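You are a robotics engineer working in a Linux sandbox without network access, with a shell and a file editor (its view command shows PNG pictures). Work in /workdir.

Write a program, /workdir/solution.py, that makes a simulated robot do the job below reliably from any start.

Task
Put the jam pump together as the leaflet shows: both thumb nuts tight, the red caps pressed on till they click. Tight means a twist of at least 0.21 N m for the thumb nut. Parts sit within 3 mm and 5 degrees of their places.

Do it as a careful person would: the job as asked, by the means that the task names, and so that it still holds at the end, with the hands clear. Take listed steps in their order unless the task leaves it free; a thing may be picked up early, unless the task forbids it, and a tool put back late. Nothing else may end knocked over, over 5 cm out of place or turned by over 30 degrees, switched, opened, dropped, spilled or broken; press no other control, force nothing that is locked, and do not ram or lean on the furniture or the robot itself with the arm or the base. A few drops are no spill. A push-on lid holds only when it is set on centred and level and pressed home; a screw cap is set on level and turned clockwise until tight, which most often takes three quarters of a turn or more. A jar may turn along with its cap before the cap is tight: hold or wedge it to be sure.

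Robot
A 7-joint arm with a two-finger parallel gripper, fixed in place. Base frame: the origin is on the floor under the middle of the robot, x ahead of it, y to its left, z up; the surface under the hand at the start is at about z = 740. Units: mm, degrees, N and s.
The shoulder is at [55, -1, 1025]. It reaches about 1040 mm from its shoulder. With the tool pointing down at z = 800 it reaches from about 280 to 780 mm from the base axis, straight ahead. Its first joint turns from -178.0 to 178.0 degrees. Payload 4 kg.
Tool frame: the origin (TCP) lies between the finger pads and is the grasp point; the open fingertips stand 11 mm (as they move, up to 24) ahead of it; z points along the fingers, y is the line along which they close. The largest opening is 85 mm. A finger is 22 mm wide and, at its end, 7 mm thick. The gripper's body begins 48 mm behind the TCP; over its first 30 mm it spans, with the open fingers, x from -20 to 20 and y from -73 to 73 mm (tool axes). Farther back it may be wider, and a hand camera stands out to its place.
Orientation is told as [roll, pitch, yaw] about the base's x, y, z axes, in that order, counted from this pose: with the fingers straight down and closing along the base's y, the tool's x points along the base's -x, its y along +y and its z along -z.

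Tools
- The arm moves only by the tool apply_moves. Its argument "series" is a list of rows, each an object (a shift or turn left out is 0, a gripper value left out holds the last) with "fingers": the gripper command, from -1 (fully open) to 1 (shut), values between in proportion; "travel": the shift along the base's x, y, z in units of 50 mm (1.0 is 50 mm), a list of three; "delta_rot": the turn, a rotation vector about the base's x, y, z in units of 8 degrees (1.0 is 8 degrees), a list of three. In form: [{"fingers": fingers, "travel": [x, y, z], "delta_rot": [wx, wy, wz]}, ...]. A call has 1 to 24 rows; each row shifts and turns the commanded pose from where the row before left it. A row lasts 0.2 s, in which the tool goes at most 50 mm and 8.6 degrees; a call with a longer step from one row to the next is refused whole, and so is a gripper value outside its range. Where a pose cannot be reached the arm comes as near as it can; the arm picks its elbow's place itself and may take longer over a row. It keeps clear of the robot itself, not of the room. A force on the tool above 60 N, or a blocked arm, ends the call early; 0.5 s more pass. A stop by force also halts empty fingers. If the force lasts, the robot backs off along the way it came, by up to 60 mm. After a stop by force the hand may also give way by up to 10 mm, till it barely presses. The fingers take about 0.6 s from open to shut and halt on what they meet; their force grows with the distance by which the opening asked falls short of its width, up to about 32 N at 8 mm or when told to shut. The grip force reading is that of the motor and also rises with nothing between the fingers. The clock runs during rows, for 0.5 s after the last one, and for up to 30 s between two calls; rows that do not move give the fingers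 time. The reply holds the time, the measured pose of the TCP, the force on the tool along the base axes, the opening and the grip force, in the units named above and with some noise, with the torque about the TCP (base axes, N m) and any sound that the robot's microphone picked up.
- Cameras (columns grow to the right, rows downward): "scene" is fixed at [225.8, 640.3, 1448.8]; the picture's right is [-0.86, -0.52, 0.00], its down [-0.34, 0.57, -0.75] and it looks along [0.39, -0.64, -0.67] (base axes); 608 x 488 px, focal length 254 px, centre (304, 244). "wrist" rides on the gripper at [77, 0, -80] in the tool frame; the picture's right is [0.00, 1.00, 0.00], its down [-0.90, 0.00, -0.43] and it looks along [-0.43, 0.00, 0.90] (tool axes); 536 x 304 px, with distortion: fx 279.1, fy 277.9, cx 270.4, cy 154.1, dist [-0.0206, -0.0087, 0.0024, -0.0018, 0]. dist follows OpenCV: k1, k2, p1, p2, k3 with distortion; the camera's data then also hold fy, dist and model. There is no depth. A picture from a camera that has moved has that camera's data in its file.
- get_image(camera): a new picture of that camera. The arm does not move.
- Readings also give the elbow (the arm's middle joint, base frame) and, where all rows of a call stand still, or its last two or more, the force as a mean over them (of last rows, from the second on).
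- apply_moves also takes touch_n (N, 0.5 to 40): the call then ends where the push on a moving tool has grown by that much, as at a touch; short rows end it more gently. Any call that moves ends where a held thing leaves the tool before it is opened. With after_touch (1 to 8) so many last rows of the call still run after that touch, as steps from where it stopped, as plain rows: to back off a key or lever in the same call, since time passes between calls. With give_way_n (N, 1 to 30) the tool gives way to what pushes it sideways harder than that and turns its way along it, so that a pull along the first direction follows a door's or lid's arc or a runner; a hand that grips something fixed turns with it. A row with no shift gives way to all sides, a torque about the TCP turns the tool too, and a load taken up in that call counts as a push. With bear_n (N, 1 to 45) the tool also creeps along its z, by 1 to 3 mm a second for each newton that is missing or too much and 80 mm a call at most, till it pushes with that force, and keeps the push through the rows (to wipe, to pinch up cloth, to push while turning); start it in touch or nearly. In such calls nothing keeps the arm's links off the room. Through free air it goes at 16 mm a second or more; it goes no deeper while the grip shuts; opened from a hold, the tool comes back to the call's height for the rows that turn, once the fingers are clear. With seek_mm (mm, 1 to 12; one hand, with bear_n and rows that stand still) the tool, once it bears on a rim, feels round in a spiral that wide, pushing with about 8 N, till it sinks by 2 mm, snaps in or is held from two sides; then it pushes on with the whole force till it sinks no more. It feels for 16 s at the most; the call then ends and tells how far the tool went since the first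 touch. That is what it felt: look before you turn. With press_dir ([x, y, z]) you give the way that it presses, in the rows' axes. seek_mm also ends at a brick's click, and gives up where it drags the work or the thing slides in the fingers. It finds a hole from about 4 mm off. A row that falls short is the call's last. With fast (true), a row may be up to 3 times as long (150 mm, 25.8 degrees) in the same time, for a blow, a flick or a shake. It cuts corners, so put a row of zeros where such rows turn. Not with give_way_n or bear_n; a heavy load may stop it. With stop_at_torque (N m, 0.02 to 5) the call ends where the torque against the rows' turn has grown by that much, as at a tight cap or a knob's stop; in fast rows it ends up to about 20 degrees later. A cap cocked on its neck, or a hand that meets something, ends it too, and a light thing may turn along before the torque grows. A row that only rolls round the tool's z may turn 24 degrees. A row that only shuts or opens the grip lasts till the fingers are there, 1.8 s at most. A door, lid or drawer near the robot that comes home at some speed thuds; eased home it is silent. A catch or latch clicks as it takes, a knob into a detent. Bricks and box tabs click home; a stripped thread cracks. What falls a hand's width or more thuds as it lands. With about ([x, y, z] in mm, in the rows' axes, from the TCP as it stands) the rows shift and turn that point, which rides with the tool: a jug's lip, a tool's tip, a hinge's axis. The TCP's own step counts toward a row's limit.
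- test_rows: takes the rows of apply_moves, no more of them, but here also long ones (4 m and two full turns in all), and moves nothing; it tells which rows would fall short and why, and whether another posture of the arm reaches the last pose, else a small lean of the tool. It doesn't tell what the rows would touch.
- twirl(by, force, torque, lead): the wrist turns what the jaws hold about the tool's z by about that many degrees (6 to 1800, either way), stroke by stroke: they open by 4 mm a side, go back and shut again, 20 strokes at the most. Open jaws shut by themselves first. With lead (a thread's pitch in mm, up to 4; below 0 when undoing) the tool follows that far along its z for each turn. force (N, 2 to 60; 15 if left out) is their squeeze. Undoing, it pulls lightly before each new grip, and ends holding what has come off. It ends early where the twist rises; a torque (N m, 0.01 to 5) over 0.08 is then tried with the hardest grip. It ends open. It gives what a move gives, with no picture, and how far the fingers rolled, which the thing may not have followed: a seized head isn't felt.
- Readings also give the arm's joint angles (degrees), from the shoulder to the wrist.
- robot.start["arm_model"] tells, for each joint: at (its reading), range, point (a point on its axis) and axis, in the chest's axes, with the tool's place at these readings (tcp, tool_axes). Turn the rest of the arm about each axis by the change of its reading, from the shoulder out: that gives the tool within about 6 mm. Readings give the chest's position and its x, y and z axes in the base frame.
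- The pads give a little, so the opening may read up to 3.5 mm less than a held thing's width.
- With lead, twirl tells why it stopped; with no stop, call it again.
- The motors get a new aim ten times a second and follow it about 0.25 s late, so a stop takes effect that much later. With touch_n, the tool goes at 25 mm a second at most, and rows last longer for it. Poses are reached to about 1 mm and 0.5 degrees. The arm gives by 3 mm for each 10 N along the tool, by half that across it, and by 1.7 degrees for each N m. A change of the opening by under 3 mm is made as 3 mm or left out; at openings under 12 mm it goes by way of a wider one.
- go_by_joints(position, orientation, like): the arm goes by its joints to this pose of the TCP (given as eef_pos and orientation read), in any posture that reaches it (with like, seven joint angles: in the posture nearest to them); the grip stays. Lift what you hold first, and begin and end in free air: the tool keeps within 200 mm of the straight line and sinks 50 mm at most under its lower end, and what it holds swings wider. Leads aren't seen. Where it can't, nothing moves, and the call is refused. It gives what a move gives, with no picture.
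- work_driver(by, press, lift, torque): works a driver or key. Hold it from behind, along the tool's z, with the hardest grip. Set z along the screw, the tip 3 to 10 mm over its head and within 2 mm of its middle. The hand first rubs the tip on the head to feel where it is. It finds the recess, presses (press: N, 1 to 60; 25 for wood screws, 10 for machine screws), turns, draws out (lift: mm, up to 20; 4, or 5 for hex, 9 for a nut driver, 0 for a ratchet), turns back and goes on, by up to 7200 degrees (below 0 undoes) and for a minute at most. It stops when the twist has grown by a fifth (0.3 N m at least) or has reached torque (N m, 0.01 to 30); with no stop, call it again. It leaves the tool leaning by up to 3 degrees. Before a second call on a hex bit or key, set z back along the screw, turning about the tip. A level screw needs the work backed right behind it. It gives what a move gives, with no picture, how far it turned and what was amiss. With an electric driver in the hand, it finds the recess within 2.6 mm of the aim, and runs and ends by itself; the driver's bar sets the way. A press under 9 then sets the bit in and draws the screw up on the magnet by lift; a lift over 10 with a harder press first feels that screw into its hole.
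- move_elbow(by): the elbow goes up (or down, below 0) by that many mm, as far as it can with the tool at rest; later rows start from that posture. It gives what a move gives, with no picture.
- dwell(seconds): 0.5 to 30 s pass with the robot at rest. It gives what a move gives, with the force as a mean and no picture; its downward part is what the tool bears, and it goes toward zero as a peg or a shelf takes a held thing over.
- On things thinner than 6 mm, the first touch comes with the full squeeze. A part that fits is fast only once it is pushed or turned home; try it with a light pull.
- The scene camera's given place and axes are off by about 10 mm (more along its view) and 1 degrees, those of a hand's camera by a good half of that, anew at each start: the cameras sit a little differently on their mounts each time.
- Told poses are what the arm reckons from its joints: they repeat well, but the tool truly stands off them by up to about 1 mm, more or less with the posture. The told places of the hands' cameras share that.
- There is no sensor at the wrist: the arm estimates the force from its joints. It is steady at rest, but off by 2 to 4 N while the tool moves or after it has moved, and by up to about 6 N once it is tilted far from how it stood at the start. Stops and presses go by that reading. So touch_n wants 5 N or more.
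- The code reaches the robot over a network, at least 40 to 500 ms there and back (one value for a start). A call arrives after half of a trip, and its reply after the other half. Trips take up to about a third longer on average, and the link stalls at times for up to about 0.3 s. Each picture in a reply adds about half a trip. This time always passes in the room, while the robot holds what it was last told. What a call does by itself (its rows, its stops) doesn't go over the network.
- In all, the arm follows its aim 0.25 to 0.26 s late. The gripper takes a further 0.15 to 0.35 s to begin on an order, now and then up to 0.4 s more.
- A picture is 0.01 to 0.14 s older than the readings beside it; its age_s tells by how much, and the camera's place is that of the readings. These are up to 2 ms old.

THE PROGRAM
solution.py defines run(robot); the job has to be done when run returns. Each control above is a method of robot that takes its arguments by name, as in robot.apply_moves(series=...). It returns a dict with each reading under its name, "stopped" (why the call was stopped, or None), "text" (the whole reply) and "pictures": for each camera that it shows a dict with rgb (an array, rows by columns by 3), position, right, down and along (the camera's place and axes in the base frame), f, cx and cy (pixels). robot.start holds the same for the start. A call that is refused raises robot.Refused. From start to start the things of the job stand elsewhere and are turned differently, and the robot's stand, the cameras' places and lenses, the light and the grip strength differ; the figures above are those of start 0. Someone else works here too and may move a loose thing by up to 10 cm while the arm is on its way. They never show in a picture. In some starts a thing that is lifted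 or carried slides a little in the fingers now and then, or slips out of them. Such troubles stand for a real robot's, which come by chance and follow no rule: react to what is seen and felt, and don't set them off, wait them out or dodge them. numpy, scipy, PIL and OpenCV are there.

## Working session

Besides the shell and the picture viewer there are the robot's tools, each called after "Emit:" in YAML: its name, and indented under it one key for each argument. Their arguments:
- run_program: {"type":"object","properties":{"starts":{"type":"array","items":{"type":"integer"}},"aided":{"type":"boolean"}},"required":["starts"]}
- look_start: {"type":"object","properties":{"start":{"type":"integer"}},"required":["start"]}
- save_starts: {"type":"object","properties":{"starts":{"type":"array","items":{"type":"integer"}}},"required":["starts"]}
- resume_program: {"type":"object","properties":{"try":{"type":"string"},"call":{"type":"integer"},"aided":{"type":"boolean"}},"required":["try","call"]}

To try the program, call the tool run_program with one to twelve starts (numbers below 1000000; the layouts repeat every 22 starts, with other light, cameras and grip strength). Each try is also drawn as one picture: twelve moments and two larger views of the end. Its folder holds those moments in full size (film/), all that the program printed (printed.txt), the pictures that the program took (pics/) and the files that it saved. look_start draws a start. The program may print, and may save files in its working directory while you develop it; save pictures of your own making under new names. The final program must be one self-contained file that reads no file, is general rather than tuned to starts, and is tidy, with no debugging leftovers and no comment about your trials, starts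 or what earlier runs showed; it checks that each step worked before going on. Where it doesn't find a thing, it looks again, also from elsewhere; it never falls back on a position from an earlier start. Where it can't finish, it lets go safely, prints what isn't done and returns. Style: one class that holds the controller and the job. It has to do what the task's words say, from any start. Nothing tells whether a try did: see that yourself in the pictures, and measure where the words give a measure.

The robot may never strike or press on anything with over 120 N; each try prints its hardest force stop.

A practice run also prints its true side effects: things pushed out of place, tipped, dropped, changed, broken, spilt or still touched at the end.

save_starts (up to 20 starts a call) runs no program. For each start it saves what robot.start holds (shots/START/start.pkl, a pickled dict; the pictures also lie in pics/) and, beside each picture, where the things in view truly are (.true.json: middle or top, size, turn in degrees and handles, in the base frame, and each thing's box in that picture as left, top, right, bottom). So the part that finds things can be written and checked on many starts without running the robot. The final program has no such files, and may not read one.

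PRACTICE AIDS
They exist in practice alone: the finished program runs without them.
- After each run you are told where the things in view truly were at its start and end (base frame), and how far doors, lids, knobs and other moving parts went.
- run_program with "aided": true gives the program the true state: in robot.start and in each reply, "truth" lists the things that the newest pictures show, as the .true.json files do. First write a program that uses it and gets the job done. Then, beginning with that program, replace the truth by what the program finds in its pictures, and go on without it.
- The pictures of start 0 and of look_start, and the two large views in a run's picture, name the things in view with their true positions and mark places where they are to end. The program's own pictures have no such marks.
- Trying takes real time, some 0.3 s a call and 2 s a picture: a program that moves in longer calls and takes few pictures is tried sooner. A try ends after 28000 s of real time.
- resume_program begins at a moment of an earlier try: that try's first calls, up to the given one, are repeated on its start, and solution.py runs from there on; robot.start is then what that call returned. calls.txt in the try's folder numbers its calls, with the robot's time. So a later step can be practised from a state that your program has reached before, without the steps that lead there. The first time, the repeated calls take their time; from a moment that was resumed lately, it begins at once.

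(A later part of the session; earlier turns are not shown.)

```bash
cd /workdir && cat src/40_motion.py
```

```text
class JamPumpJob:
    """The controller and the job. A RuntimeError stands for a step that did not work."""

    def __init__(self, robot):
        self.robot = robot
        self.note(robot.start)
        self.aim = self.tool.copy()
        self.opening = WIDEST
        model = robot.start["arm_model"]
        points = np.array(model["point"]) + robot.start["chest position"]
        self.shoulder = np.r_[points[0, :2], points[1, 2]]
        self.upper_arm, self.forearm = norm(points[3] - points[1]), norm(points[5] - points[3])
        self.hand_length = norm(self.tool[:3, 3] - points[5])
        self.told_mount = inv(self.tool) @ camera_pose(robot.start["pictures"]["wrist"])
        self.mount = self.told_mount.copy()
        self.table = 740.0
        self.balance = None
        self.things = []
        self.held = self.jostled = None
        self.clicked = False
        self.station = self.body = self.rack = None

    # ------------------------------------------------------------ the robot

    def note(self, reply):
        self.reply = reply
        R = Rotation.from_euler("xyz", reply["orientation"], degrees=True).as_matrix() @ FINGERS_DOWN
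        self.tool = pose(reply["eef_pos"], R)
        self.gap = reply["finger_gap"]
        self.force = np.array(reply.get("mean force", reply["force"]), float)

    def command(self, control, **arguments):
        try:
            reply = getattr(self.robot, control)(**arguments)
        except self.robot.Refused as refusal:
            raise RuntimeError(f"{control} was refused: {refusal}") from refusal
        if "eef_pos" in reply:
            self.note(reply)
        self.clicked |= any(sound in str(reply.get("heard")) for sound in ("snap", "click"))
        return reply

    def follow(self, poses, rest=0, **options):
        """Runs through the poses, one a row, then rests for some rows. Tells whether it got to the end."""
        poses = list(poses)
        poses += [poses[-1] if poses else self.aim] * rest
        fingers = float(np.clip(1 - 2 * self.opening / WIDEST, -1, 1))
        for first in range(0, len(poses), 24):
            rows, last = [], self.aim
            for T in poses[first:first + 24]:
                rows.append({"fingers": fingers, "travel": ((T[:3, 3] - last[:3, 3]) / 50).round(6).tolist(),
                             "delta_rot": (rotvec(T[:3, :3] @ last[:3, :3].T) / 8).round(6).tolist()})
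                last = T
            reply = self.command("apply_moves", series=rows, **options)
            ended = bool(reply["stopped"]) or "out of reach" in reply["text"]
            if ended and "on the row's line" in reply["text"]:
                asked, made = twist_between(self.aim, last), self.tool[:3, 3] - self.aim[:3, 3]
                self.aim = nudged(self.aim, asked * (unit(asked[:3]) @ made) / max(norm(asked[:3]), 0.1))
            else:
                self.aim = self.tool.copy() if ended else last
            if self.held and ("left the tool" in reply["text"] or self.gap < width_of(self.held.kind) - 5):
                self.held.T, self.held.lost = self.tool @ self.held.grip, True
                self.held = None
                raise RuntimeError("the part slipped out of the fingers")
            if ended:
                return False
        return True

    def move(self, goal, mm=45.0, rest=0, **options):
        return self.follow(between(self.aim, goal, mm, 8.0), rest, **options)

    def set_opening(self, opening):
        self.opening = opening
        self.follow([], rest=1)

    def settle(self, goal, point=(0, 0, 0), mm=0.5, degrees=2.0):
        """Goes to the goal in free air and corrects the aim until a point that rides with the tool is there."""
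        self.move(goal)
        for _ in range(3):
            miss = to_world(goal, point) - to_world(self.tool, point)
            twist = rotvec(goal[:3, :3] @ self.tool[:3, :3].T)
            if norm(miss) > 5 or norm(miss * (1, 1, 0.6)) < mm and abs(twist[2]) < degrees and norm(twist) < 0.9:
                return
            twist = 0.7 * np.radians(twist * (1 if norm(twist[:2]) > 0.5 else Z))
            self.move(nudged(self.aim, np.r_[0.7 * miss - np.cross(twist, self.tool[:3, :3] @ point), twist]))

    def advance(self, shift, push=8.0, mm=10.0):
        """Goes on by a shift for as long as a light push gets anywhere. Gives the part of the way that is left."""
        way, goal, end = unit(shift), shifted(self.aim, shift), self.tool[:3, 3] + shift
        for _ in range(6):
            before = self.tool[:3, 3]
            if self.move(goal, mm, touch_n=push) or way @ (self.tool[:3, 3] - before) < 1:
                break
        return way @ (end - self.tool[:3, 3])

    def wiggle(self, way, mm):
        """Bears lightly on the held part, the given way, and circles with it, ever wider, for where it gives."""
        beat = np.arange(1, 24)[:, None]
        radius = mm - 1.2 + beat / 20
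        shifts = radius * (np.cos(0.8 * beat) * X + np.sin(0.8 * beat) * Y) + way
        twists = np.sin(1.3 * beat) * Z * (0 if is_round(self.held) else 1.3 * np.minimum(radius, 2.4) / self.held.span)
        self.follow([nudged(self.aim, twist) for twist in np.c_[shifts, twists]] + [shifted(self.aim, way)])

    def ease(self, goal, push=7.0):
        """Slides the held part on to an aim, wiggling it wherever it catches. Gives how much of the way is left."""
        shift = goal[:3, 3] - self.aim[:3, 3]
        way, end, left, catches = unit(shift), self.tool[:3, 3] + shift, norm(shift), 0
        for _ in range(10):
            arrived = self.move(goal, 5, touch_n=push)
            before, left = left, way @ (end - self.tool[:3, 3])
            catches = catches + 1 if before - left < 7 else 1
            if arrived or left < 1.8 or catches > 2:
                break
            self.wiggle(way, 1.2 + 1.2 * catches)
        return left

    def roll(self, degrees, lead=0.0, pace=23.5, **options):
        """Rolls the tool about its z, following a thread of this lead. Gives how many degrees it got."""
        start, steps = self.tool, np.linspace(0, degrees, int(abs(degrees) / pace) + 2)[1:]
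        if self.follow([self.aim @ pose(Z * lead * a / 360, turn(Z, a)) for a in steps], **options):
            return degrees
        return degrees / 2 + wrap(heading(self.tool[:3, 0] @ start[:3, :3]) - degrees / 2)

    def back_off(self, mm=40.0):
        self.move(self.aim @ pose(-Z * mm), mm=20)

    # ------------------------------------------------------------ reach and room

    def posture(self, poses):
        """Joint angles, elbow and wrist for tool poses (n, 4, 4), with the elbow straight up."""
        R = poses[:, :3, :3]
        wrist = poses[:, :3, 3] - R[:, :, 2] * self.hand_length
        arm, a, b = wrist - self.shoulder, self.upper_arm, self.forearm
        q1 = np.arctan2(arm[:, 1], arm[:, 0])
        q4 = np.arccos(np.clip(((arm ** 2).sum(1) - a * a - b * b) / (2 * a * b), -1, 1))
        q2 = np.arctan2(norm(arm[:, :2], axis=1), arm[:, 2]) - np.arctan2(b * np.sin(q4), a + b * np.cos(q4))
        M = Rotation.from_euler("ZY", np.c_[q1, q2 + q4]).inv().as_matrix() @ R * (-1, -1, 1)
        joints = np.c_[q1, q2, 0 * q1, q4, -np.arctan2(M[:, 1, 2], M[:, 0, 2]),
                       np.arccos(np.clip(M[:, 2, 2], -1, 1)), -np.arctan2(M[:, 2, 1], -M[:, 2, 0])]
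        bent_back = np.abs(joints[:, 4]) > 1.8
        joints[bent_back, 4:] = np.radians(wrap(np.degrees(joints[bent_back, 4:]) * (1, -1, 1) + (180, 0, 180)))
        elbow = self.shoulder + a * np.c_[np.sin(q2) * np.cos(q1), np.sin(q2) * np.sin(q1), np.cos(q2)]
        return np.degrees(joints), elbow, wrist

    def reachable(self, poses):
        q = self.posture(np.array(poses))[0]
        in_range = ((q > (-165, -60, -1, 14, -105, -55, -164)) & (q < (165, 120, 1, 142, 105, 113, 164))).all(1)
        roll = q[:, 6] + q[:, 4] * np.cos(np.radians(q[:, 5]))
        return in_range & (np.abs(roll) < 164) & ((q[:, 5] > -12) | (np.abs(q[:, 4]) < 35))

    def clearance(self, centres, radii=0.0, ignore=(), table=True):
        """The room around spheres in the base frame, counted up to 60 mm."""
        room = np.minimum(centres[..., 2] - self.table - radii, 60) if table else np.full(centres.shape[:-1], 60.0)
        radii = np.broadcast_to(radii, room.shape)
        for thing in self.things:
            if thing is self.held or thing.lost or any(thing is other for other in ignore):
                continue
            near = norm(centres - thing.T[:3, 3], axis=-1) - radii < thing.radius + 60
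            near &= centres[..., 2] - radii < top_of(thing) + 60
            if near.any():
                distance = distance_to(thing.shape, to_local(thing.T, centres[near])) - radii[near]
                room[near] = np.minimum(room[near], distance)
        return room

    def hand_room(self, poses, gap, ignore=(), table=True):
        """The least room around hand and forearm at each pose. All but the fingers keep 5 mm more."""
        poses, spheres = np.array(poses), hand_spheres(gap)
        centres = spheres[:, :3] @ poses[:, :3, :3].transpose(0, 2, 1) + poses[:, None, :3, 3]
        _, elbow, wrist = self.posture(poses)
        forearm = wrist[:, None] + np.array([0.2, 0.4, 0.7])[:, None] * (elbow - wrist)[:, None]
        radii = np.r_[spheres[:, 3] + 5 * (spheres[:, 3] > 15), 58, 58, 58]
        return self.clearance(np.concatenate([centres, forearm], 1), radii, ignore, table).min(1)

    def part_room(self, thing, poses, ignore=(), table=True):
        """The least room around a part at each of its poses."""
        poses = np.array(poses)
        points = hull_of(thing.kind) @ poses[:, :3, :3].transpose(0, 2, 1) + poses[:, None, :3, 3]
        return self.clearance(points, 0.0, (thing, *ignore), table).min(1)

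    def swing(self, start, goal):
        """Poses from start to goal round the shoulder, with the wrist rolling the way that its range allows."""
        def split(T):
            arm = T[:3, 3] - self.shoulder
            local = turn(Z, -heading(arm)) @ T[:3, :3]
            lean = turn_between(-Z, local[:, 2])
            joint = self.posture(T[None])[0][0, 6]
            roll = joint + wrap(heading((lean.T @ local)[:, 0]) - joint)
            return np.r_[heading(arm), norm(arm[:2]), T[2, 3], roll, rotvec(lean)]

        def join(s):
            R = Rotation.from_rotvec(s[4:], degrees=True).as_matrix() @ turn(Z, s[3] + 180) @ FINGERS_DOWN
            return pose(np.r_[self.shoulder[:2], s[2]] + turn(Z, s[0]) @ X * s[1], turn(Z, s[0]) @ R)

        a, b = split(start), split(goal)
        rough = [join(a + (b - a) * k) for k in np.linspace(0, 1, 7)]
        pace = max(max(norm(B[:3, 3] - A[:3, 3]) / 47, norm(rotvec(B[:3, :3] @ A[:3, :3].T)) / 8.1)
                   for A, B in zip(rough, rough[1:]))
        n = max(1, int(np.ceil(6 * pace)))
        return [join(a + (b - a) * (i + 1) / n) for i in range(n)]

    def raised(self, T, height):
        """The pose lifted to at least this height, and drawn in as far as the arm's length then asks."""
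        T = shifted(T, Z * max(0.0, height - T[2, 3]))
        arm = T[:3, 3] - T[:3, 2] * self.hand_length - self.shoulder
        span = np.sqrt(max((self.upper_arm + self.forearm - 5) ** 2 - arm[2] ** 2, 0))
        return shifted(T, -unit(arm * (1, 1, 0)) * max(0.0, norm(arm[:2]) - span))

    def travel(self, goal):
        """Goes to the goal through free air: up as far as needed, across and down."""
        def room_at(poses):
            room = self.hand_room(poses, max(self.gap, self.opening))
            for sag in {0, sag_of(self.held)} if self.held else ():
                room = np.minimum(room, self.part_room(self.held, pose(-Z * sag) @ poses @ self.held.grip))
            return room

        if norm(self.tool[:3, 3] - self.aim[:3, 3]) > 1.5 or norm(rotvec(self.tool[:3, :3] @ self.aim[:3, :3].T)) > 1:
            self.aim = self.tool.copy()
        wanted = min(18.0, room_at([self.aim, goal]).min() - 1)
        best, most = None, -np.inf
        low = min(self.aim[2, 3], goal[2, 3])
        if not self.held and norm(goal[:2, 3] - self.aim[:2, 3]) > 150:
            low = max(low, self.table + 115)
        for height in np.arange(low, max(low, self.table + 400) + 1, 25):
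            up, over = self.raised(self.aim, height), self.raised(goal, height)
            across = self.swing(up, over)
            path = [*between(self.aim, up, 45, 8), up] if up[2, 3] > self.aim[2, 3] else []
            path += across + ([over] if over[2, 3] > goal[2, 3] else []) + between(over, goal, 45, 8)
            fine = [T for A, B in zip([self.aim] + path, path) for T in between(A, B, 16, 4.5)]
            from_ends = [min(norm(T[:2, 3] - E[:2, 3]) for E in (self.aim, goal)) for T in fine]
            spare = (room_at(fine) - np.minimum(wanted + 0.4 * np.array(from_ends), 22)).min()
            if spare > most:
                best, most = path, spare
            if spare >= 0:
                break
        if most < -14:
            raise RuntimeError("there is no free way for the hand")
        path = [T for A, B in zip([self.aim] + best, best) for T in between(A, B, 49.5, 8.5)]
        if not self.follow(path):
            raise RuntimeError(f"the arm stopped on its way: {self.reply['stopped'] or 'out of reach'}")

    def straighten_arm(self):
        """Brings elbow and wrist back to the posture that the planning expects, if they have drifted from it."""
        joints, elbow, _ = self.posture(self.tool[None])
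        if norm(elbow[0] - self.reply["elbow"]) > 130 or abs(joints[0, 4] - self.reply["joint angles"][4]) > 90:
            bearing = heading(self.body.T[:3, 3] - self.shoulder)
            goal = pose(np.r_[self.shoulder[:2], self.table + 340] + turn(Z, bearing) @ X * 470,
                        turn(Z, bearing) @ turn(Y, -15) @ turn(Z, 180) @ FINGERS_DOWN)
            self.move(self.raised(self.aim, self.table + 260))
            self.move(pose((self.aim[:3, 3] + goal[:3, 3]) / 2, self.aim[:3, :3]))
            self.go_by_joints(goal)

    def go_by_joints(self, goal):
        angles = Rotation.from_matrix(goal[:3, :3] @ FINGERS_DOWN).as_euler("xyz", degrees=True)
        self.command("go_by_joints", position=goal[:3, 3].tolist(), orientation=angles.tolist(),
                     like=self.posture(goal[None])[0][0].tolist())
        self.aim = goal if norm(self.tool[:3, 3] - goal[:3, 3]) < 2 else self.tool.copy()

    def effort(self, poses):
        """About how many seconds it takes to get to each pose."""
        now = self.posture(self.aim[None])[0]
        return (np.abs(self.posture(np.array(poses))[0] - now) / (25, 25, 25, 40, 40, 40, 40)).max(1)

    def pointing_down_at(self, point, gap, ignore=()):
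        """The upright tool pose that has its fingertips at a point and most room around the hand."""
        poses = np.array([pose(point + Z * fingertip(gap), turn(Z, a) @ FINGERS_DOWN) for a in range(0, 360, 10)])
        room = self.hand_room(poses @ pose(-Z * 12), max(gap, self.opening), ignore)
        costs = self.effort(poses) + np.abs(self.posture(poses)[0][:, 6]) / 60 - np.minimum(room, 12)
        return poses[np.argmin(costs + 100 * ~self.reachable(poses))]

    def viewpoint(self, target, distance, side=0.0, lean=0.0):
        """A tool pose that shows the target from about this distance, side (a heading) and lean from above."""
        poses, costs = [], []
        wish = turn(Z, side) @ turn(Y, lean) @ Z
        inward = unit((self.shoulder - target) * (1, 1, 0))
        for pull, scale, inset in product((0, 0.2, 0.45, 0.8, -0.4, -0.9), (1, 1.25, 1.6), (10, 21)):
            back = unit(wish + pull * inward + 0.5 * abs(pull) * Z)
            base = turn_between(-Z, -back) @ FINGERS_DOWN @ turn(Y, inset)
            for R in Rotation.from_rotvec(np.outer(np.arange(0, 360, 15), back), degrees=True).as_matrix() @ base:
                poses.append(pose(target + back * distance * scale - R @ self.mount[:3, 3], R))
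                costs.append(12 * abs(pull) + 8 * (scale - 1) + 0.3 * (inset < 15) + 4 * (1 + R[2, 2]))
        poses = np.array(poses)
        costs = costs + 0.6 * self.effort(poses) + np.abs(self.posture(poses)[0][:, 6]) / 200
        usable = self.reachable(poses)
        poses = poses[usable][np.argsort(costs[usable])]
        for first in range(0, len(poses), 24):
            free = self.hand_room(poses[first:first + 24], max(self.gap, self.opening)) > 18
            if free.any():
                return poses[first + free.argmax()]
        raise RuntimeError("a place cannot be looked at")
```

```bash
cd /workdir && cat src/60_handle.py
```

```text
    # ------------------------------------------------------------ planning a grasp

    def strain(self, poses, gap):
        """How awkward each tool pose is for the arm: infinite where it is out of reach or in the table."""
        flat, spheres = poses.reshape(-1, 4, 4), hand_spheres(gap)
        costs = np.full(len(flat), np.inf)
        usable = flat[:, 2, 2] < 0.1
        lowest = (flat[usable, 2, :3] @ spheres[:, :3].T - spheres[:, 3]).min(1) + flat[usable, 2, 3]
        usable[usable] = lowest > self.table + 1.2
        for shift in (np.eye(4), pose(-Z * 40)):
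            if usable.any():
                usable[usable] = self.reachable(flat[usable] @ shift)
        if usable.any():
            q = np.abs(self.posture(flat[usable])[0])
            limits = np.maximum([35 - q[:, 3], q[:, 4] - 80, q[:, 5] - 105, 25 - q[:, 5], q[:, 6] - 135], 0).sum(0)
            camera_low = np.maximum(-flat[usable, 2, 0] - 0.4, 0)
            costs[usable] = 0.04 * angle(flat[usable, :3, 2], -Z) + 0.08 * limits + 3 * camera_low
        return costs.reshape(poses.shape[:-2])

    def crowding(self, poses, costs, part, opening, rise):
        """The costs of tool poses, raised by how near the hand gets to things as it comes, grips and rises."""
        width, room, rise = width_of(part.kind), np.where(np.isfinite(costs), 60.0, 0.0), rise + sag_of(part)
        for gap, back, up in ((width, 0, 0), (opening, 0, 0), (opening, 18, 0), (opening, 40, 0),
                              (width, 0, rise / 2), (width, 0, rise)):
            free = room > 0.7
            if free.any():
                moved = pose(Z * up) @ poses[free] @ pose(-Z * back)
                room[free] = np.minimum(room[free], self.hand_room(moved, gap, (part,))) * self.reachable(moved)
        return np.where(room > 0.7, costs + 0.6 * np.maximum(4.5 - room, 0) ** 2, np.inf)

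    def plan(self, part, goals, drops, entry):
        """The best grasp that takes a part to one of the goals, or to one of the drops above it; None if none does."""
        (grips, taken, spans, costs), width = grips_of(part.kind), width_of(part.kind)
        costs = costs + np.random.default_rng(part.tries).random(len(costs)) * min(2 * part.tries, 6)
        ends, drops = np.vstack([pose(Z * drop) @ goals for drop in drops]), np.repeat(drops, len(goals))
        takes, leaves = part.T @ symmetries_of(part.kind) @ taken[:, None], ends @ grips[:, None]
        take_costs, leave_costs = self.strain(takes, width), self.strain(leaves, width) + 0.5 * (drops - drops.min())
        bounds = costs + take_costs.min(1) + leave_costs.min(1)
        best, least = None, np.inf
        for i in np.argsort(bounds)[:600]:
            if bounds[i] >= least - 1:
                break
            leaving = self.crowding(leaves[i], leave_costs[i], part, width + 9, entry + 14)
            if costs[i] + take_costs[i].min() + leaving.min() >= least - 1:
                continue
            taking = self.crowding(takes[i], take_costs[i], part, spans[i] + 9, 25) + 0.2 * self.effort(takes[i])
            if spans[i] > width + 3:
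                taking[self.part_room(part, pose(Z * 5) @ takes[i] @ inv(grips[i])) < 0] = np.inf
            a = taking.argmin()
            roll = self.posture(leaves[i])[0][:, 6] - self.posture(takes[i])[0][a, 6]
            b = (leaving + np.abs(roll) / 200).argmin()
            if costs[i] + taking[a] + leaving[b] < least:
                least = costs[i] + taking[a] + leaving[b]
                best = SimpleNamespace(grasp=takes[i, a], span=spans[i], grip=inv(grips[i]), drop=drops[b],
                                       goal=shifted(ends[b], -Z * drops[b]), cost=least)
        return best

    def free_spots(self, part):
        """Two places on the table, well within reach, that have room for a part and the hand."""
        spots = to_world(self.station, list(product(range(-330, 391, 20), range(-310, -29, 20), [0])))
        room = self.clearance(spots + Z * 3, part.span / 2 + 25, (part,), table=False)
        costs = (0.03 * norm(spots - middle_of(part), axis=1) - room
                 + 0.2 * np.abs(norm((spots - self.shoulder)[:, :2], axis=1) - 480))
        first = spots[costs.argmin()]
        return first, spots[np.argmin(costs + 100 * (norm(spots - first, axis=1) < 120))]

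    def spare_poses(self, part, tilt):
        """Poses in which a part, tilted by so many degrees, rests on free spots of the table."""
        ways, poses = (90, -90) if tilt % 180 else (0,) if is_round(part) else (90, 45, 135), []
        for spot, way in product(self.free_spots(part), ways):
            there = new_thing(part.kind, pose(R=turn(Z, heading(spot - self.shoulder) + way) @ turn(Y, tilt)))
            there.T[:3, 3] = spot - np.r_[middle_of(there)[:2], bottom_of(there)]
            poses += list(there.T @ spins_of(part.kind)[::12 if tilt % 180 else 1])
        return np.array(poses)

    def plan_detour(self, part):
        """A grasp that sets a part on a free spot of the table, as nearly upright as one grasp allows."""
        for tilt in (0, 90, 180) if is_round(part) else (0,):
            plan = self.plan(part, self.spare_poses(part, tilt), (0,), 0)
            if plan:
                return plan
        return None

    # ------------------------------------------------------------ handling

    def sighted(self, part):
        """Looks whether a part is still under the hand. Gives the small shift with which it shows from here."""
        shifts = grid(4, 0.5)
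        quality = support(part, [evidence(self.look(), part.kind, self.all_but(part), self.table)], shifts)
        quality -= 0.03 * norm(shifts, axis=1)
        if quality.max() < 0.02 - 0.07 * part.tries:
            raise RuntimeError("the part is no longer where it was")
        return shifts[quality.argmax()]

    def pick(self, part, plan):
        width = width_of(part.kind)
        way_in = [plan.grasp @ pose(-Z * back) for back in (40, 18, 0)]
        self.opening = opening = max((min(plan.span + extra, WIDEST) for extra in (20, 14, 9)),
                                     key=lambda gap: min(self.hand_room(way_in, gap, (part,)).min(), 3))
        part.tries += 1
        self.travel(way_in[0])
        shift = self.sighted(part)
        if norm(shift) > 0.8:
            plan.grasp = shifted(plan.grasp, shift)
            self.move(shifted(self.aim, shift))
        if self.advance(plan.grasp[:3, 2] * 40) > 2.5:
            self.back_off()
            raise RuntimeError("the fingers met something on their way in")
        self.settle(plan.grasp, Z * fingertip(width), mm=0.8)
        self.set_opening(0)
        if not width - 4 < self.gap < width + 2.5:
            self.set_opening(opening)
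            self.back_off()
            raise RuntimeError("the fingers did not close on the part")
        pivot, closing = self.pad_point(), self.tool[:3, 1]
        part.T = pose(pivot, turn_between(plan.grasp[:3, 1], closing)) @ pose(-pivot) @ plan.grasp @ plan.grip
        part.grip = inv(self.tool) @ shifted(part.T, closing * (closing @ (pivot - part.T[:3, 3])))
        self.measure_grip(part, self.look(), along=2, down=0, swing=2 * (part.span > 100 and not part.level))
        self.held = part
        self.lift(part)

    def lift(self, part):
        """Raises the held part a little; one that is on the pump is levelled and drawn up until it is clear."""
        part.T = self.tool @ part.grip
        goals, pivot = [shifted(self.aim, Z * (25 + sag_of(part)))], pose(self.pad_point())
        if self.on_pump(part):
            goal = pose(Z * 25) @ pivot @ pose(R=turn_between(part.T[:3, 2] * part.T[2, 2], Z)) @ inv(pivot) @ self.aim
            higher = np.array([shifted(goal, Z * up) for up in range(0, 101, 10)])
            clear = higher[(self.part_room(part, higher @ part.grip) > 3).argmax()]
            goals = [goal, shifted(clear, Z * sag_of(part))]
        for goal in goals:
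            if self.ease(goal, push=18) > 12:
                self.let_go()
                raise RuntimeError("the part is stuck")

    def pad_point(self):
        """About where the pads hold a part."""
        return to_world(self.tool, Z * (fingertip(self.gap) - 6))

    def measure_grip(self, part, view, along, down, swing):
        """Finds how a part sits between the pads, given about how far it may have slid and swung there."""
        closing, pivot, before = self.tool[:3, 1], self.pad_point(), self.tool @ part.grip
        level = unit(np.cross(closing, Z))
        seen = evidence(view, part.kind, [], self.table)
        seen.doubt -= seen.doubt.min()
        slides = np.mgrid[-4 * along:4 * along + 0.1:0.5, :3.5 * down + 0.1:0.5].reshape(2, -1).T
        off_pads = distance_to([gripped(part.kind)], to_local(before, pivot - slides @ (level, -Z)))
        slides = slides[off_pads <= max(11, off_pads.min())]
        shifts, doubts = slides @ (level, -Z), np.abs(slides) @ (0.02 / along, 0.05 / max(down, 1) ** 2)
        found = []
        for degrees in np.arange(-4 * swing, 4 * swing + 0.1, 2):
            part.T = pose(pivot, turn(closing, degrees)) @ pose(-pivot) @ before
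            quality = support(part, [seen], shifts, sharp=False) - doubts - 0.01 * abs(degrees)
            found.append((quality.max(), shifted(part.T, shifts[quality.argmax()])))
        part.T = max(found, key=lambda pair: pair[0])[1]
        ways = freedom((level * along / 4, closing * 0.3, Z * down / 6), (closing * swing * part.span / 500,))
        fit(part, [view], [], ways, (4, 3, 3, 2, 1.5), pivot)
        part.grip = inv(self.tool) @ part.T

    def look_at_grip(self, part):
        """Takes a picture and finds from it how the part is held by now."""
        view = self.look()
        self.measure_grip(part, view, along=0.5, down=max(part.height / 14, 2.5), swing=5 * (part.span > 100))
        return view

    def carry(self, part, goal):
        """Takes the held part to a pose in free air, or over it, and looks at how it is held there."""
        self.travel(shifted(goal, Z * sag_of(part)) @ inv(part.grip))
        return self.look_at_grip(part)

    def let_go(self):
        part, self.held = self.held, None
        part.T = self.tool @ part.grip
        self.set_opening(self.gap + 9)
        self.back_off()

    def set_down(self, part, goal):
        self.carry(part, shifted(goal, Z * 25))
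        self.move(shifted(goal, Z * 20) @ inv(part.grip))
        self.advance(-Z * 21, push=5, mm=3)
        self.let_go()
        part.level = False

    def drag_out(self, part):
        """Sets the shut fingertips on a part that cannot be gripped and draws it to where there is more room."""
        part.tries += 1
        top = np.r_[middle_of(part)[:2], to_world(part.T, hull_of(part.kind))[:, 2].max()]
        room = np.array([self.part_room(part, [shifted(part.T, way * mm + Z) for way in RING], table=False)
                         for mm in (5, 15, 25, 35)])
        merit = np.minimum(room, 15).sum(0) + 20 * np.minimum(room.min(0), 0) + 12 * RING @ unit(self.shoulder - top)
        way = RING[merit.argmax()]
        poses = np.array([pose(top, turn(np.cross(Z, side), lean) @ turn(Z, spin) @ FINGERS_DOWN)
                          for side in RING for lean in range(0, 51, 10) for spin in range(0, 360, 15)])
        poses = poses @ pose(-Z * fingertip(0))
        room = np.min([self.hand_room(pose(shift) @ poses, 0, (part,)) for shift in (Z * 2, Z * 15, way * 35)], 0)
        costs = np.where(room < 0, np.inf, self.strain(poses, 0) + 8 * np.abs(poses[:, 2, 0]) - 2 * np.minimum(room, 4))
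        if costs.min() == np.inf:
            raise RuntimeError("the part cannot be reached where it is")
        self.opening = 0
        above = shifted(poses[costs.argmin()], Z * 15)
        self.travel(above @ pose(-Z * 40))
        self.advance(above[:3, 2] * 40)
        self.advance(-Z * 17, push=5, mm=2)
        self.move(shifted(self.aim, -Z * 1.5))
        self.move(shifted(self.aim, way * 35), mm=4, touch_n=15)
        self.back_off()
        part.T, part.level = shifted(part.T, way * 20), False

    def move_aside(self, part):
        """Takes a part to a free spot. Where a loose neighbour leaves no room for the fingers, that goes first."""
        plan = self.plan_detour(part)
        hull = to_world(part.T, hull_of(part.kind))
        for other in self.all_but(part):
            if not plan and is_loose(other) and distance_to(other.shape, to_local(other.T, hull)).min() < 35:
                other.lost = not self.inspect(other)
                plan = self.plan_detour(part)
                if not plan and not other.lost:
                    plan = self.plan_detour(other)
                    part = other if plan else part
        if plan:
            self.pick(part, plan)
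            self.set_down(part, plan.goal)
            part.tries -= 1
        else:
            self.drag_out(part)

    def put_away(self):
        """Sets whatever the hand holds down on a free spot, as nearly upright as the way it is held allows."""
        part = self.held
        part.T = self.tool @ part.grip
        for tilt in (0, 90, 180, 20, 45, 135) if is_round(part) else (0, 10, -10, 25, -25):
            goals = self.spare_poses(part, tilt)
            poses = goals @ inv(part.grip)
            costs = self.crowding(poses, self.strain(poses, self.gap), part, self.gap + 9, 25)
            if costs.min() < np.inf:
                return self.set_down(part, goals[np.argmin(costs + 0.2 * self.effort(poses))])
        raise RuntimeError("the part cannot be set down")
```

```bash
cd /workdir && cat src/70_job.py
```

```text
    # ------------------------------------------------------------ the job

    def lower(self, part, step, drop, offset):
        """Slides the held part down from 4 mm over its entry, where it stands off its place by an offset.
        A plate with one end on a ledge tips in the fingers unfelt, so it is wiggled past each and looked at.
        Tells whether the part got deep enough to be let go.
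        """
        home = shifted(self.aim, -Z * (step.entry + 4))
        centred = shifted(home, -offset)
        for ledge in step.ledges:
            self.ease(shifted(home, Z * (ledge - 1.5)))
            self.wiggle(-Z, 2.2)
            home = centred
            left = self.ease(shifted(home, Z * (ledge - 6.5)))
            self.look_at_grip(part)
            if left > 4 or abs(angle(part.T[:3, 0], Z) - 90) > 2:
                return False
        return self.ease(shifted(home, Z * drop)) < step.sinks

    def slot_of(self, task):
        step, x = task
        return self.body.T @ pose((x, 0, step.z))

    def offsets(self, step):
        """Where beside its place a part is offered, try by try. The clamp plate has to find the piston rods first."""
        offsets = np.array([0 * X] + [turn(Z, 130 * i) @ self.body.T[:3, 1] * (1.2 + 0.3 * i) for i in range(3)])
        if step.kind != "clamp plate":
            return offsets
        rods = [(part.T - self.slot_of(part.fitted))[:3, 3] for part in self.of_kind("piston") if part.fitted]
        return 0.7 * offsets + (np.min(rods, 0) + np.max(rods, 0)) * (0.3, 0.3, 0)

    def insert(self, part, step, slot, plan):
        """Lines the held part up over its place and slides it in, trying a little to each side if it catches."""
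        guide = min((thing for thing in self.of_kind(step.guide) if thing.fitted or thing is self.body),
                    key=lambda thing: norm(thing.T[:2, 3] - slot[:2, 3]))
        along = 0 if is_round(guide) else to_local(self.body.T, slot[:3, 3])[0]
        goal, self.jostled = plan.goal, guide if step.kind == "piston" else None
        for offset in self.offsets(step):
            view = self.carry(part, shifted(goal, Z * (step.entry + 14)))
            seen = new_thing(guide.kind, guide.T)
            fit(seen, [view], self.all_but(guide), freedom((0.3 * X, 0.3 * Y), (0.05 * Z,)), (2.5, 1.5, 1.5))
            goal = pose(np.r_[to_world(seen.T, X * along)[:2], goal[2, 3]], goal[:3, :3])
            above = shifted(goal, offset + Z * (step.entry + 4)) @ inv(part.grip)
            lowest = shifted(above, Z * (plan.drop - step.entry - 4))
            if not self.reachable([above])[0] or self.hand_room([lowest], self.gap)[0] < -2.5:
                raise RuntimeError("the part has shifted too far in the fingers")
            self.settle(above, part.grip[:3, 3], degrees=2 if is_round(part) else 0.25)
            if self.lower(part, step, plan.drop, offset):
                self.let_go()
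                expect_at(part, pose(np.r_[goal[:2, 3], slot[2, 3]], slot[:3, :3]))
                return
            self.lift(part)
        raise RuntimeError("the part does not go in")

    def screw(self, nut, degrees):
        """Turns a nut down its stud by so many degrees. Tells whether it got tight before that, which
        three strokes in a row have to show, since the arm's estimate of the twist is rough.
        """
        width, stroke = width_of(nut.kind), degrees / np.ceil(degrees / 280)
        grasp = pose(nut.T[:3, 3] + Z * (8 + fingertip(width)), FINGERS_DOWN)
        grasp = grasp @ pose(R=turn(Z, self.posture(grasp[None])[0][0, 6] - stroke / 2))
        self.opening = width + 11
        self.travel(shifted(grasp, Z * 30))
        self.settle(shifted(grasp, Z * 16))
        if self.advance(-Z * 16) > 2.5:
            self.back_off()
            raise RuntimeError("the fingers do not get round the nut")
        refusals = 0
        for _ in range(24):
            self.set_opening(0)
            twist = float(np.clip(0.012 * self.reply["gripper_force"], TIGHT + 0.05, 2 * TIGHT))
            by, pace = (60, 8) if refusals else (min(stroke, degrees), 20)
            rolled = self.roll(by, PITCH, pace, stop_at_torque=twist)
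            refusals = refusals + 1 if self.reply["stopped"] else 0
            degrees -= rolled
            nut.T = shifted(nut.T, -Z * rolled * PITCH / 360)
            self.set_opening(width + 11)
            if refusals == 3 or degrees < 5 and not refusals:
                break
            self.roll(-rolled)
        self.back_off()
        return refusals == 3

    def run_down(self, nut, slot):
        """Turns a nut until it is felt to stand just over the clamp plate."""
        for _ in range(4):
            height = self.feel(to_world(slot, Z * nut.height), THREAD + 4)
            nut.T[2, 3] = slot[2, 3] + height
            if -3 < height < 1.4:
                return
            if height > 0:
                self.screw(nut, (min(height, THREAD) - 0.8) / PITCH * 360)
        raise RuntimeError("the nut does not run down its stud")

    def tighten_nuts(self):
        """Tightens the nuts in turn, since one alone would lever the clamp plate up. Tells whether both are tight."""
        nuts = sorted(self.of_kind("thumb nut"), key=lambda nut: norm(nut.T[:3, 3] - self.tool[:3, 3]))
        tight = []
        while len(tight) < 8 and tight[-3:] != [True] * 3:
            nut = nuts[len(tight) % 2]
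            nut.T[2, 3] = top_of(self.of_kind("clamp plate")[0]) + 0.5
            tight.append(self.screw(nut, 270 if tight else 150))
        return all(tight[-3:])

    def press(self, cap):
        """Presses on a cap with the shut fingers until it has clicked and is firmly home."""
        self.opening = 0
        above = self.pointing_down_at(to_world(cap.T, Z * (cap.height + 7)), 0)
        self.travel(shifted(above, Z * 15))
        self.settle(above, mm=1)
        self.advance(-Z * 12, push=6, mm=1.5)
        for _ in range(10):
            self.move(shifted(self.aim, -Z * 2.5), mm=1.3, rest=2)
            if self.force[2] > (24 if self.clicked else 38):
                break
        self.back_off(50)
        if not self.clicked:
            raise RuntimeError("the cap did not click")

    def sits_at(self, part, slot):
        """Whether a part, as last seen, is in its place; nuts and caps may still have some way down to go."""
        tilt = angle(part.T[:3, 2], Z)
        tilt = min(tilt, 180 - tilt) if len(part.shape) == 1 else tilt
        miss = middle_of(part) - to_world(slot, Z * part.height / 2)
        miss[2] -= np.clip(miss[2], 0, {"thumb nut": THREAD, "rod cap": 2.5}.get(part.kind, 0))
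        return norm(miss) < 3 and tilt < 1.5 + 220 / part.span

    def check(self, part, slot):
        """Looks whether a part that was just fitted is in its place. A piston hardly shows there, but can be felt."""
        best = max(self.refits(part, [self.look(), *self.look_closely(part, 1)]), key=lambda seen: seen.quality)
        part.quality = best.quality
        if best.quality > 0.5 * CLEARLY[part.kind] and self.sits_at(best, slot):
            part.T = best.T
        elif part.kind != "piston" or abs(self.feel(to_world(slot, Z * part.height))) > 2.5:
            raise RuntimeError("the part is not seen in its place")

    def too_near(self, part):
        """Whether a loose part is in the way of the growing pump, or would be shut in by it."""
        pump = new_thing("pump", self.body.T, [box(230, 56, 44, 150), box(130, 28, 44, 180)])
        room = distance_to(pump.shape, to_local(pump.T, to_world(part.T, hull_of(part.kind)))).min()
        self.things.append(pump)
        shut_in = room < 70 and part.kind in ("thumb nut", "yoke bar", "rod cap") and not self.plan_detour(part)
        self.things.pop()
        return room < 2 or shut_in

    def clear_round_pump(self):
        """Moves one part that is too near the body to a free spot. Tells whether there was none."""
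        for part in list(self.things):
            if is_loose(part) and part.tries < 2 and self.too_near(part):
                part.lost = not self.inspect(part)
                if not part.lost:
                    self.move_aside(part)
                return False
        return True

    def review(self, cylinder):
        """Looks whether a cylinder has stayed in its place. If not, it and its piston have to be fitted again."""
        slot = self.slot_of(cylinder.fitted)
        for count in range(3):
            views = self.look_closely(cylinder, count) or [self.look()]
            if any(seen.quality > 0 and self.sits_at(seen, slot) for seen in self.refits(cylinder, views)):
                return
        for part in [cylinder, *self.of_kind("piston")]:
            if norm(part.T[:2, 3] - slot[:2, 3]) < 8:
                part.fitted = None

    def undone(self):
        return [task for task in TASKS if all(thing.fitted != task for thing in self.things)]

    def attempt(self):
        """Takes the next part one move nearer to its place. Tells whether it is there now."""
        if self.jostled and self.jostled.fitted:
            self.review(self.jostled)
        if self.jostled and not self.jostled.fitted and not self.clear_round_pump():
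            return False
        self.jostled, task = None, self.undone()[0]
        step, slot = task[0], self.slot_of(task)
        fallen = [part for part in self.of_kind(step.kind) if part.lost and norm(part.T[:2, 3] - slot[:2, 3]) < 8]
        part = expect_at(fallen[0], slot) if fallen else self.locate(step.kind)
        if not self.sits_at(part, slot):
            plan = self.plan(part, slot @ spins_of(step.kind), step.drops, step.entry)
            if not plan:
                self.move_aside(part)
                return False
            self.pick(part, plan)
            self.insert(part, step, slot, plan)
        self.check(part, slot)
        if step.kind == "thumb nut":
            self.run_down(part, slot)
        if step.kind == "rod cap":
            self.press(part)
        part.fitted = task
        return True

    def persist(self, aim, action):
        """Repeats an action until it tells that it is done."""
        for _ in range(12):
            if self.reply["t"] > TIME_LIMIT:
                break
            try:
                if self.held:
                    self.put_away()
                self.straighten_arm()
                if action():
                    return
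            except RuntimeError as trouble:
                print(f"While trying to {aim}: {trouble}.")
        raise RuntimeError(f"it was not possible to {aim}")

    def withdraw(self):
        """Lets go of anything that is held and takes the hand well away from the pump."""
        try:
            if self.held:
                self.put_away()
            self.travel(self.raised(self.aim, self.table + 330))
        except RuntimeError as trouble:
            print(f"The hand could not withdraw: {trouble}")

    def run(self):
        try:
            self.survey()
            self.persist("make room round the pump", self.clear_round_pump)
            while self.undone():
                (step, x), self.clicked = self.undone()[0], False
                self.persist(f"fit a {step.kind}", self.attempt)
                if step.kind == "thumb nut" and x == step.places[-1]:
                    self.persist("tighten the nuts", self.tighten_nuts)
        except (RuntimeError, LookupError) as trouble:
            print(f"Stopped: {trouble}. Not fitted: {', '.join(step.kind for step, _ in self.undone())}.")
        else:
            print("The jam pump is together, the nuts are tight and the caps have clicked.")
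        self.withdraw()


def run(robot):
    JamPumpJob(robot).run()
```

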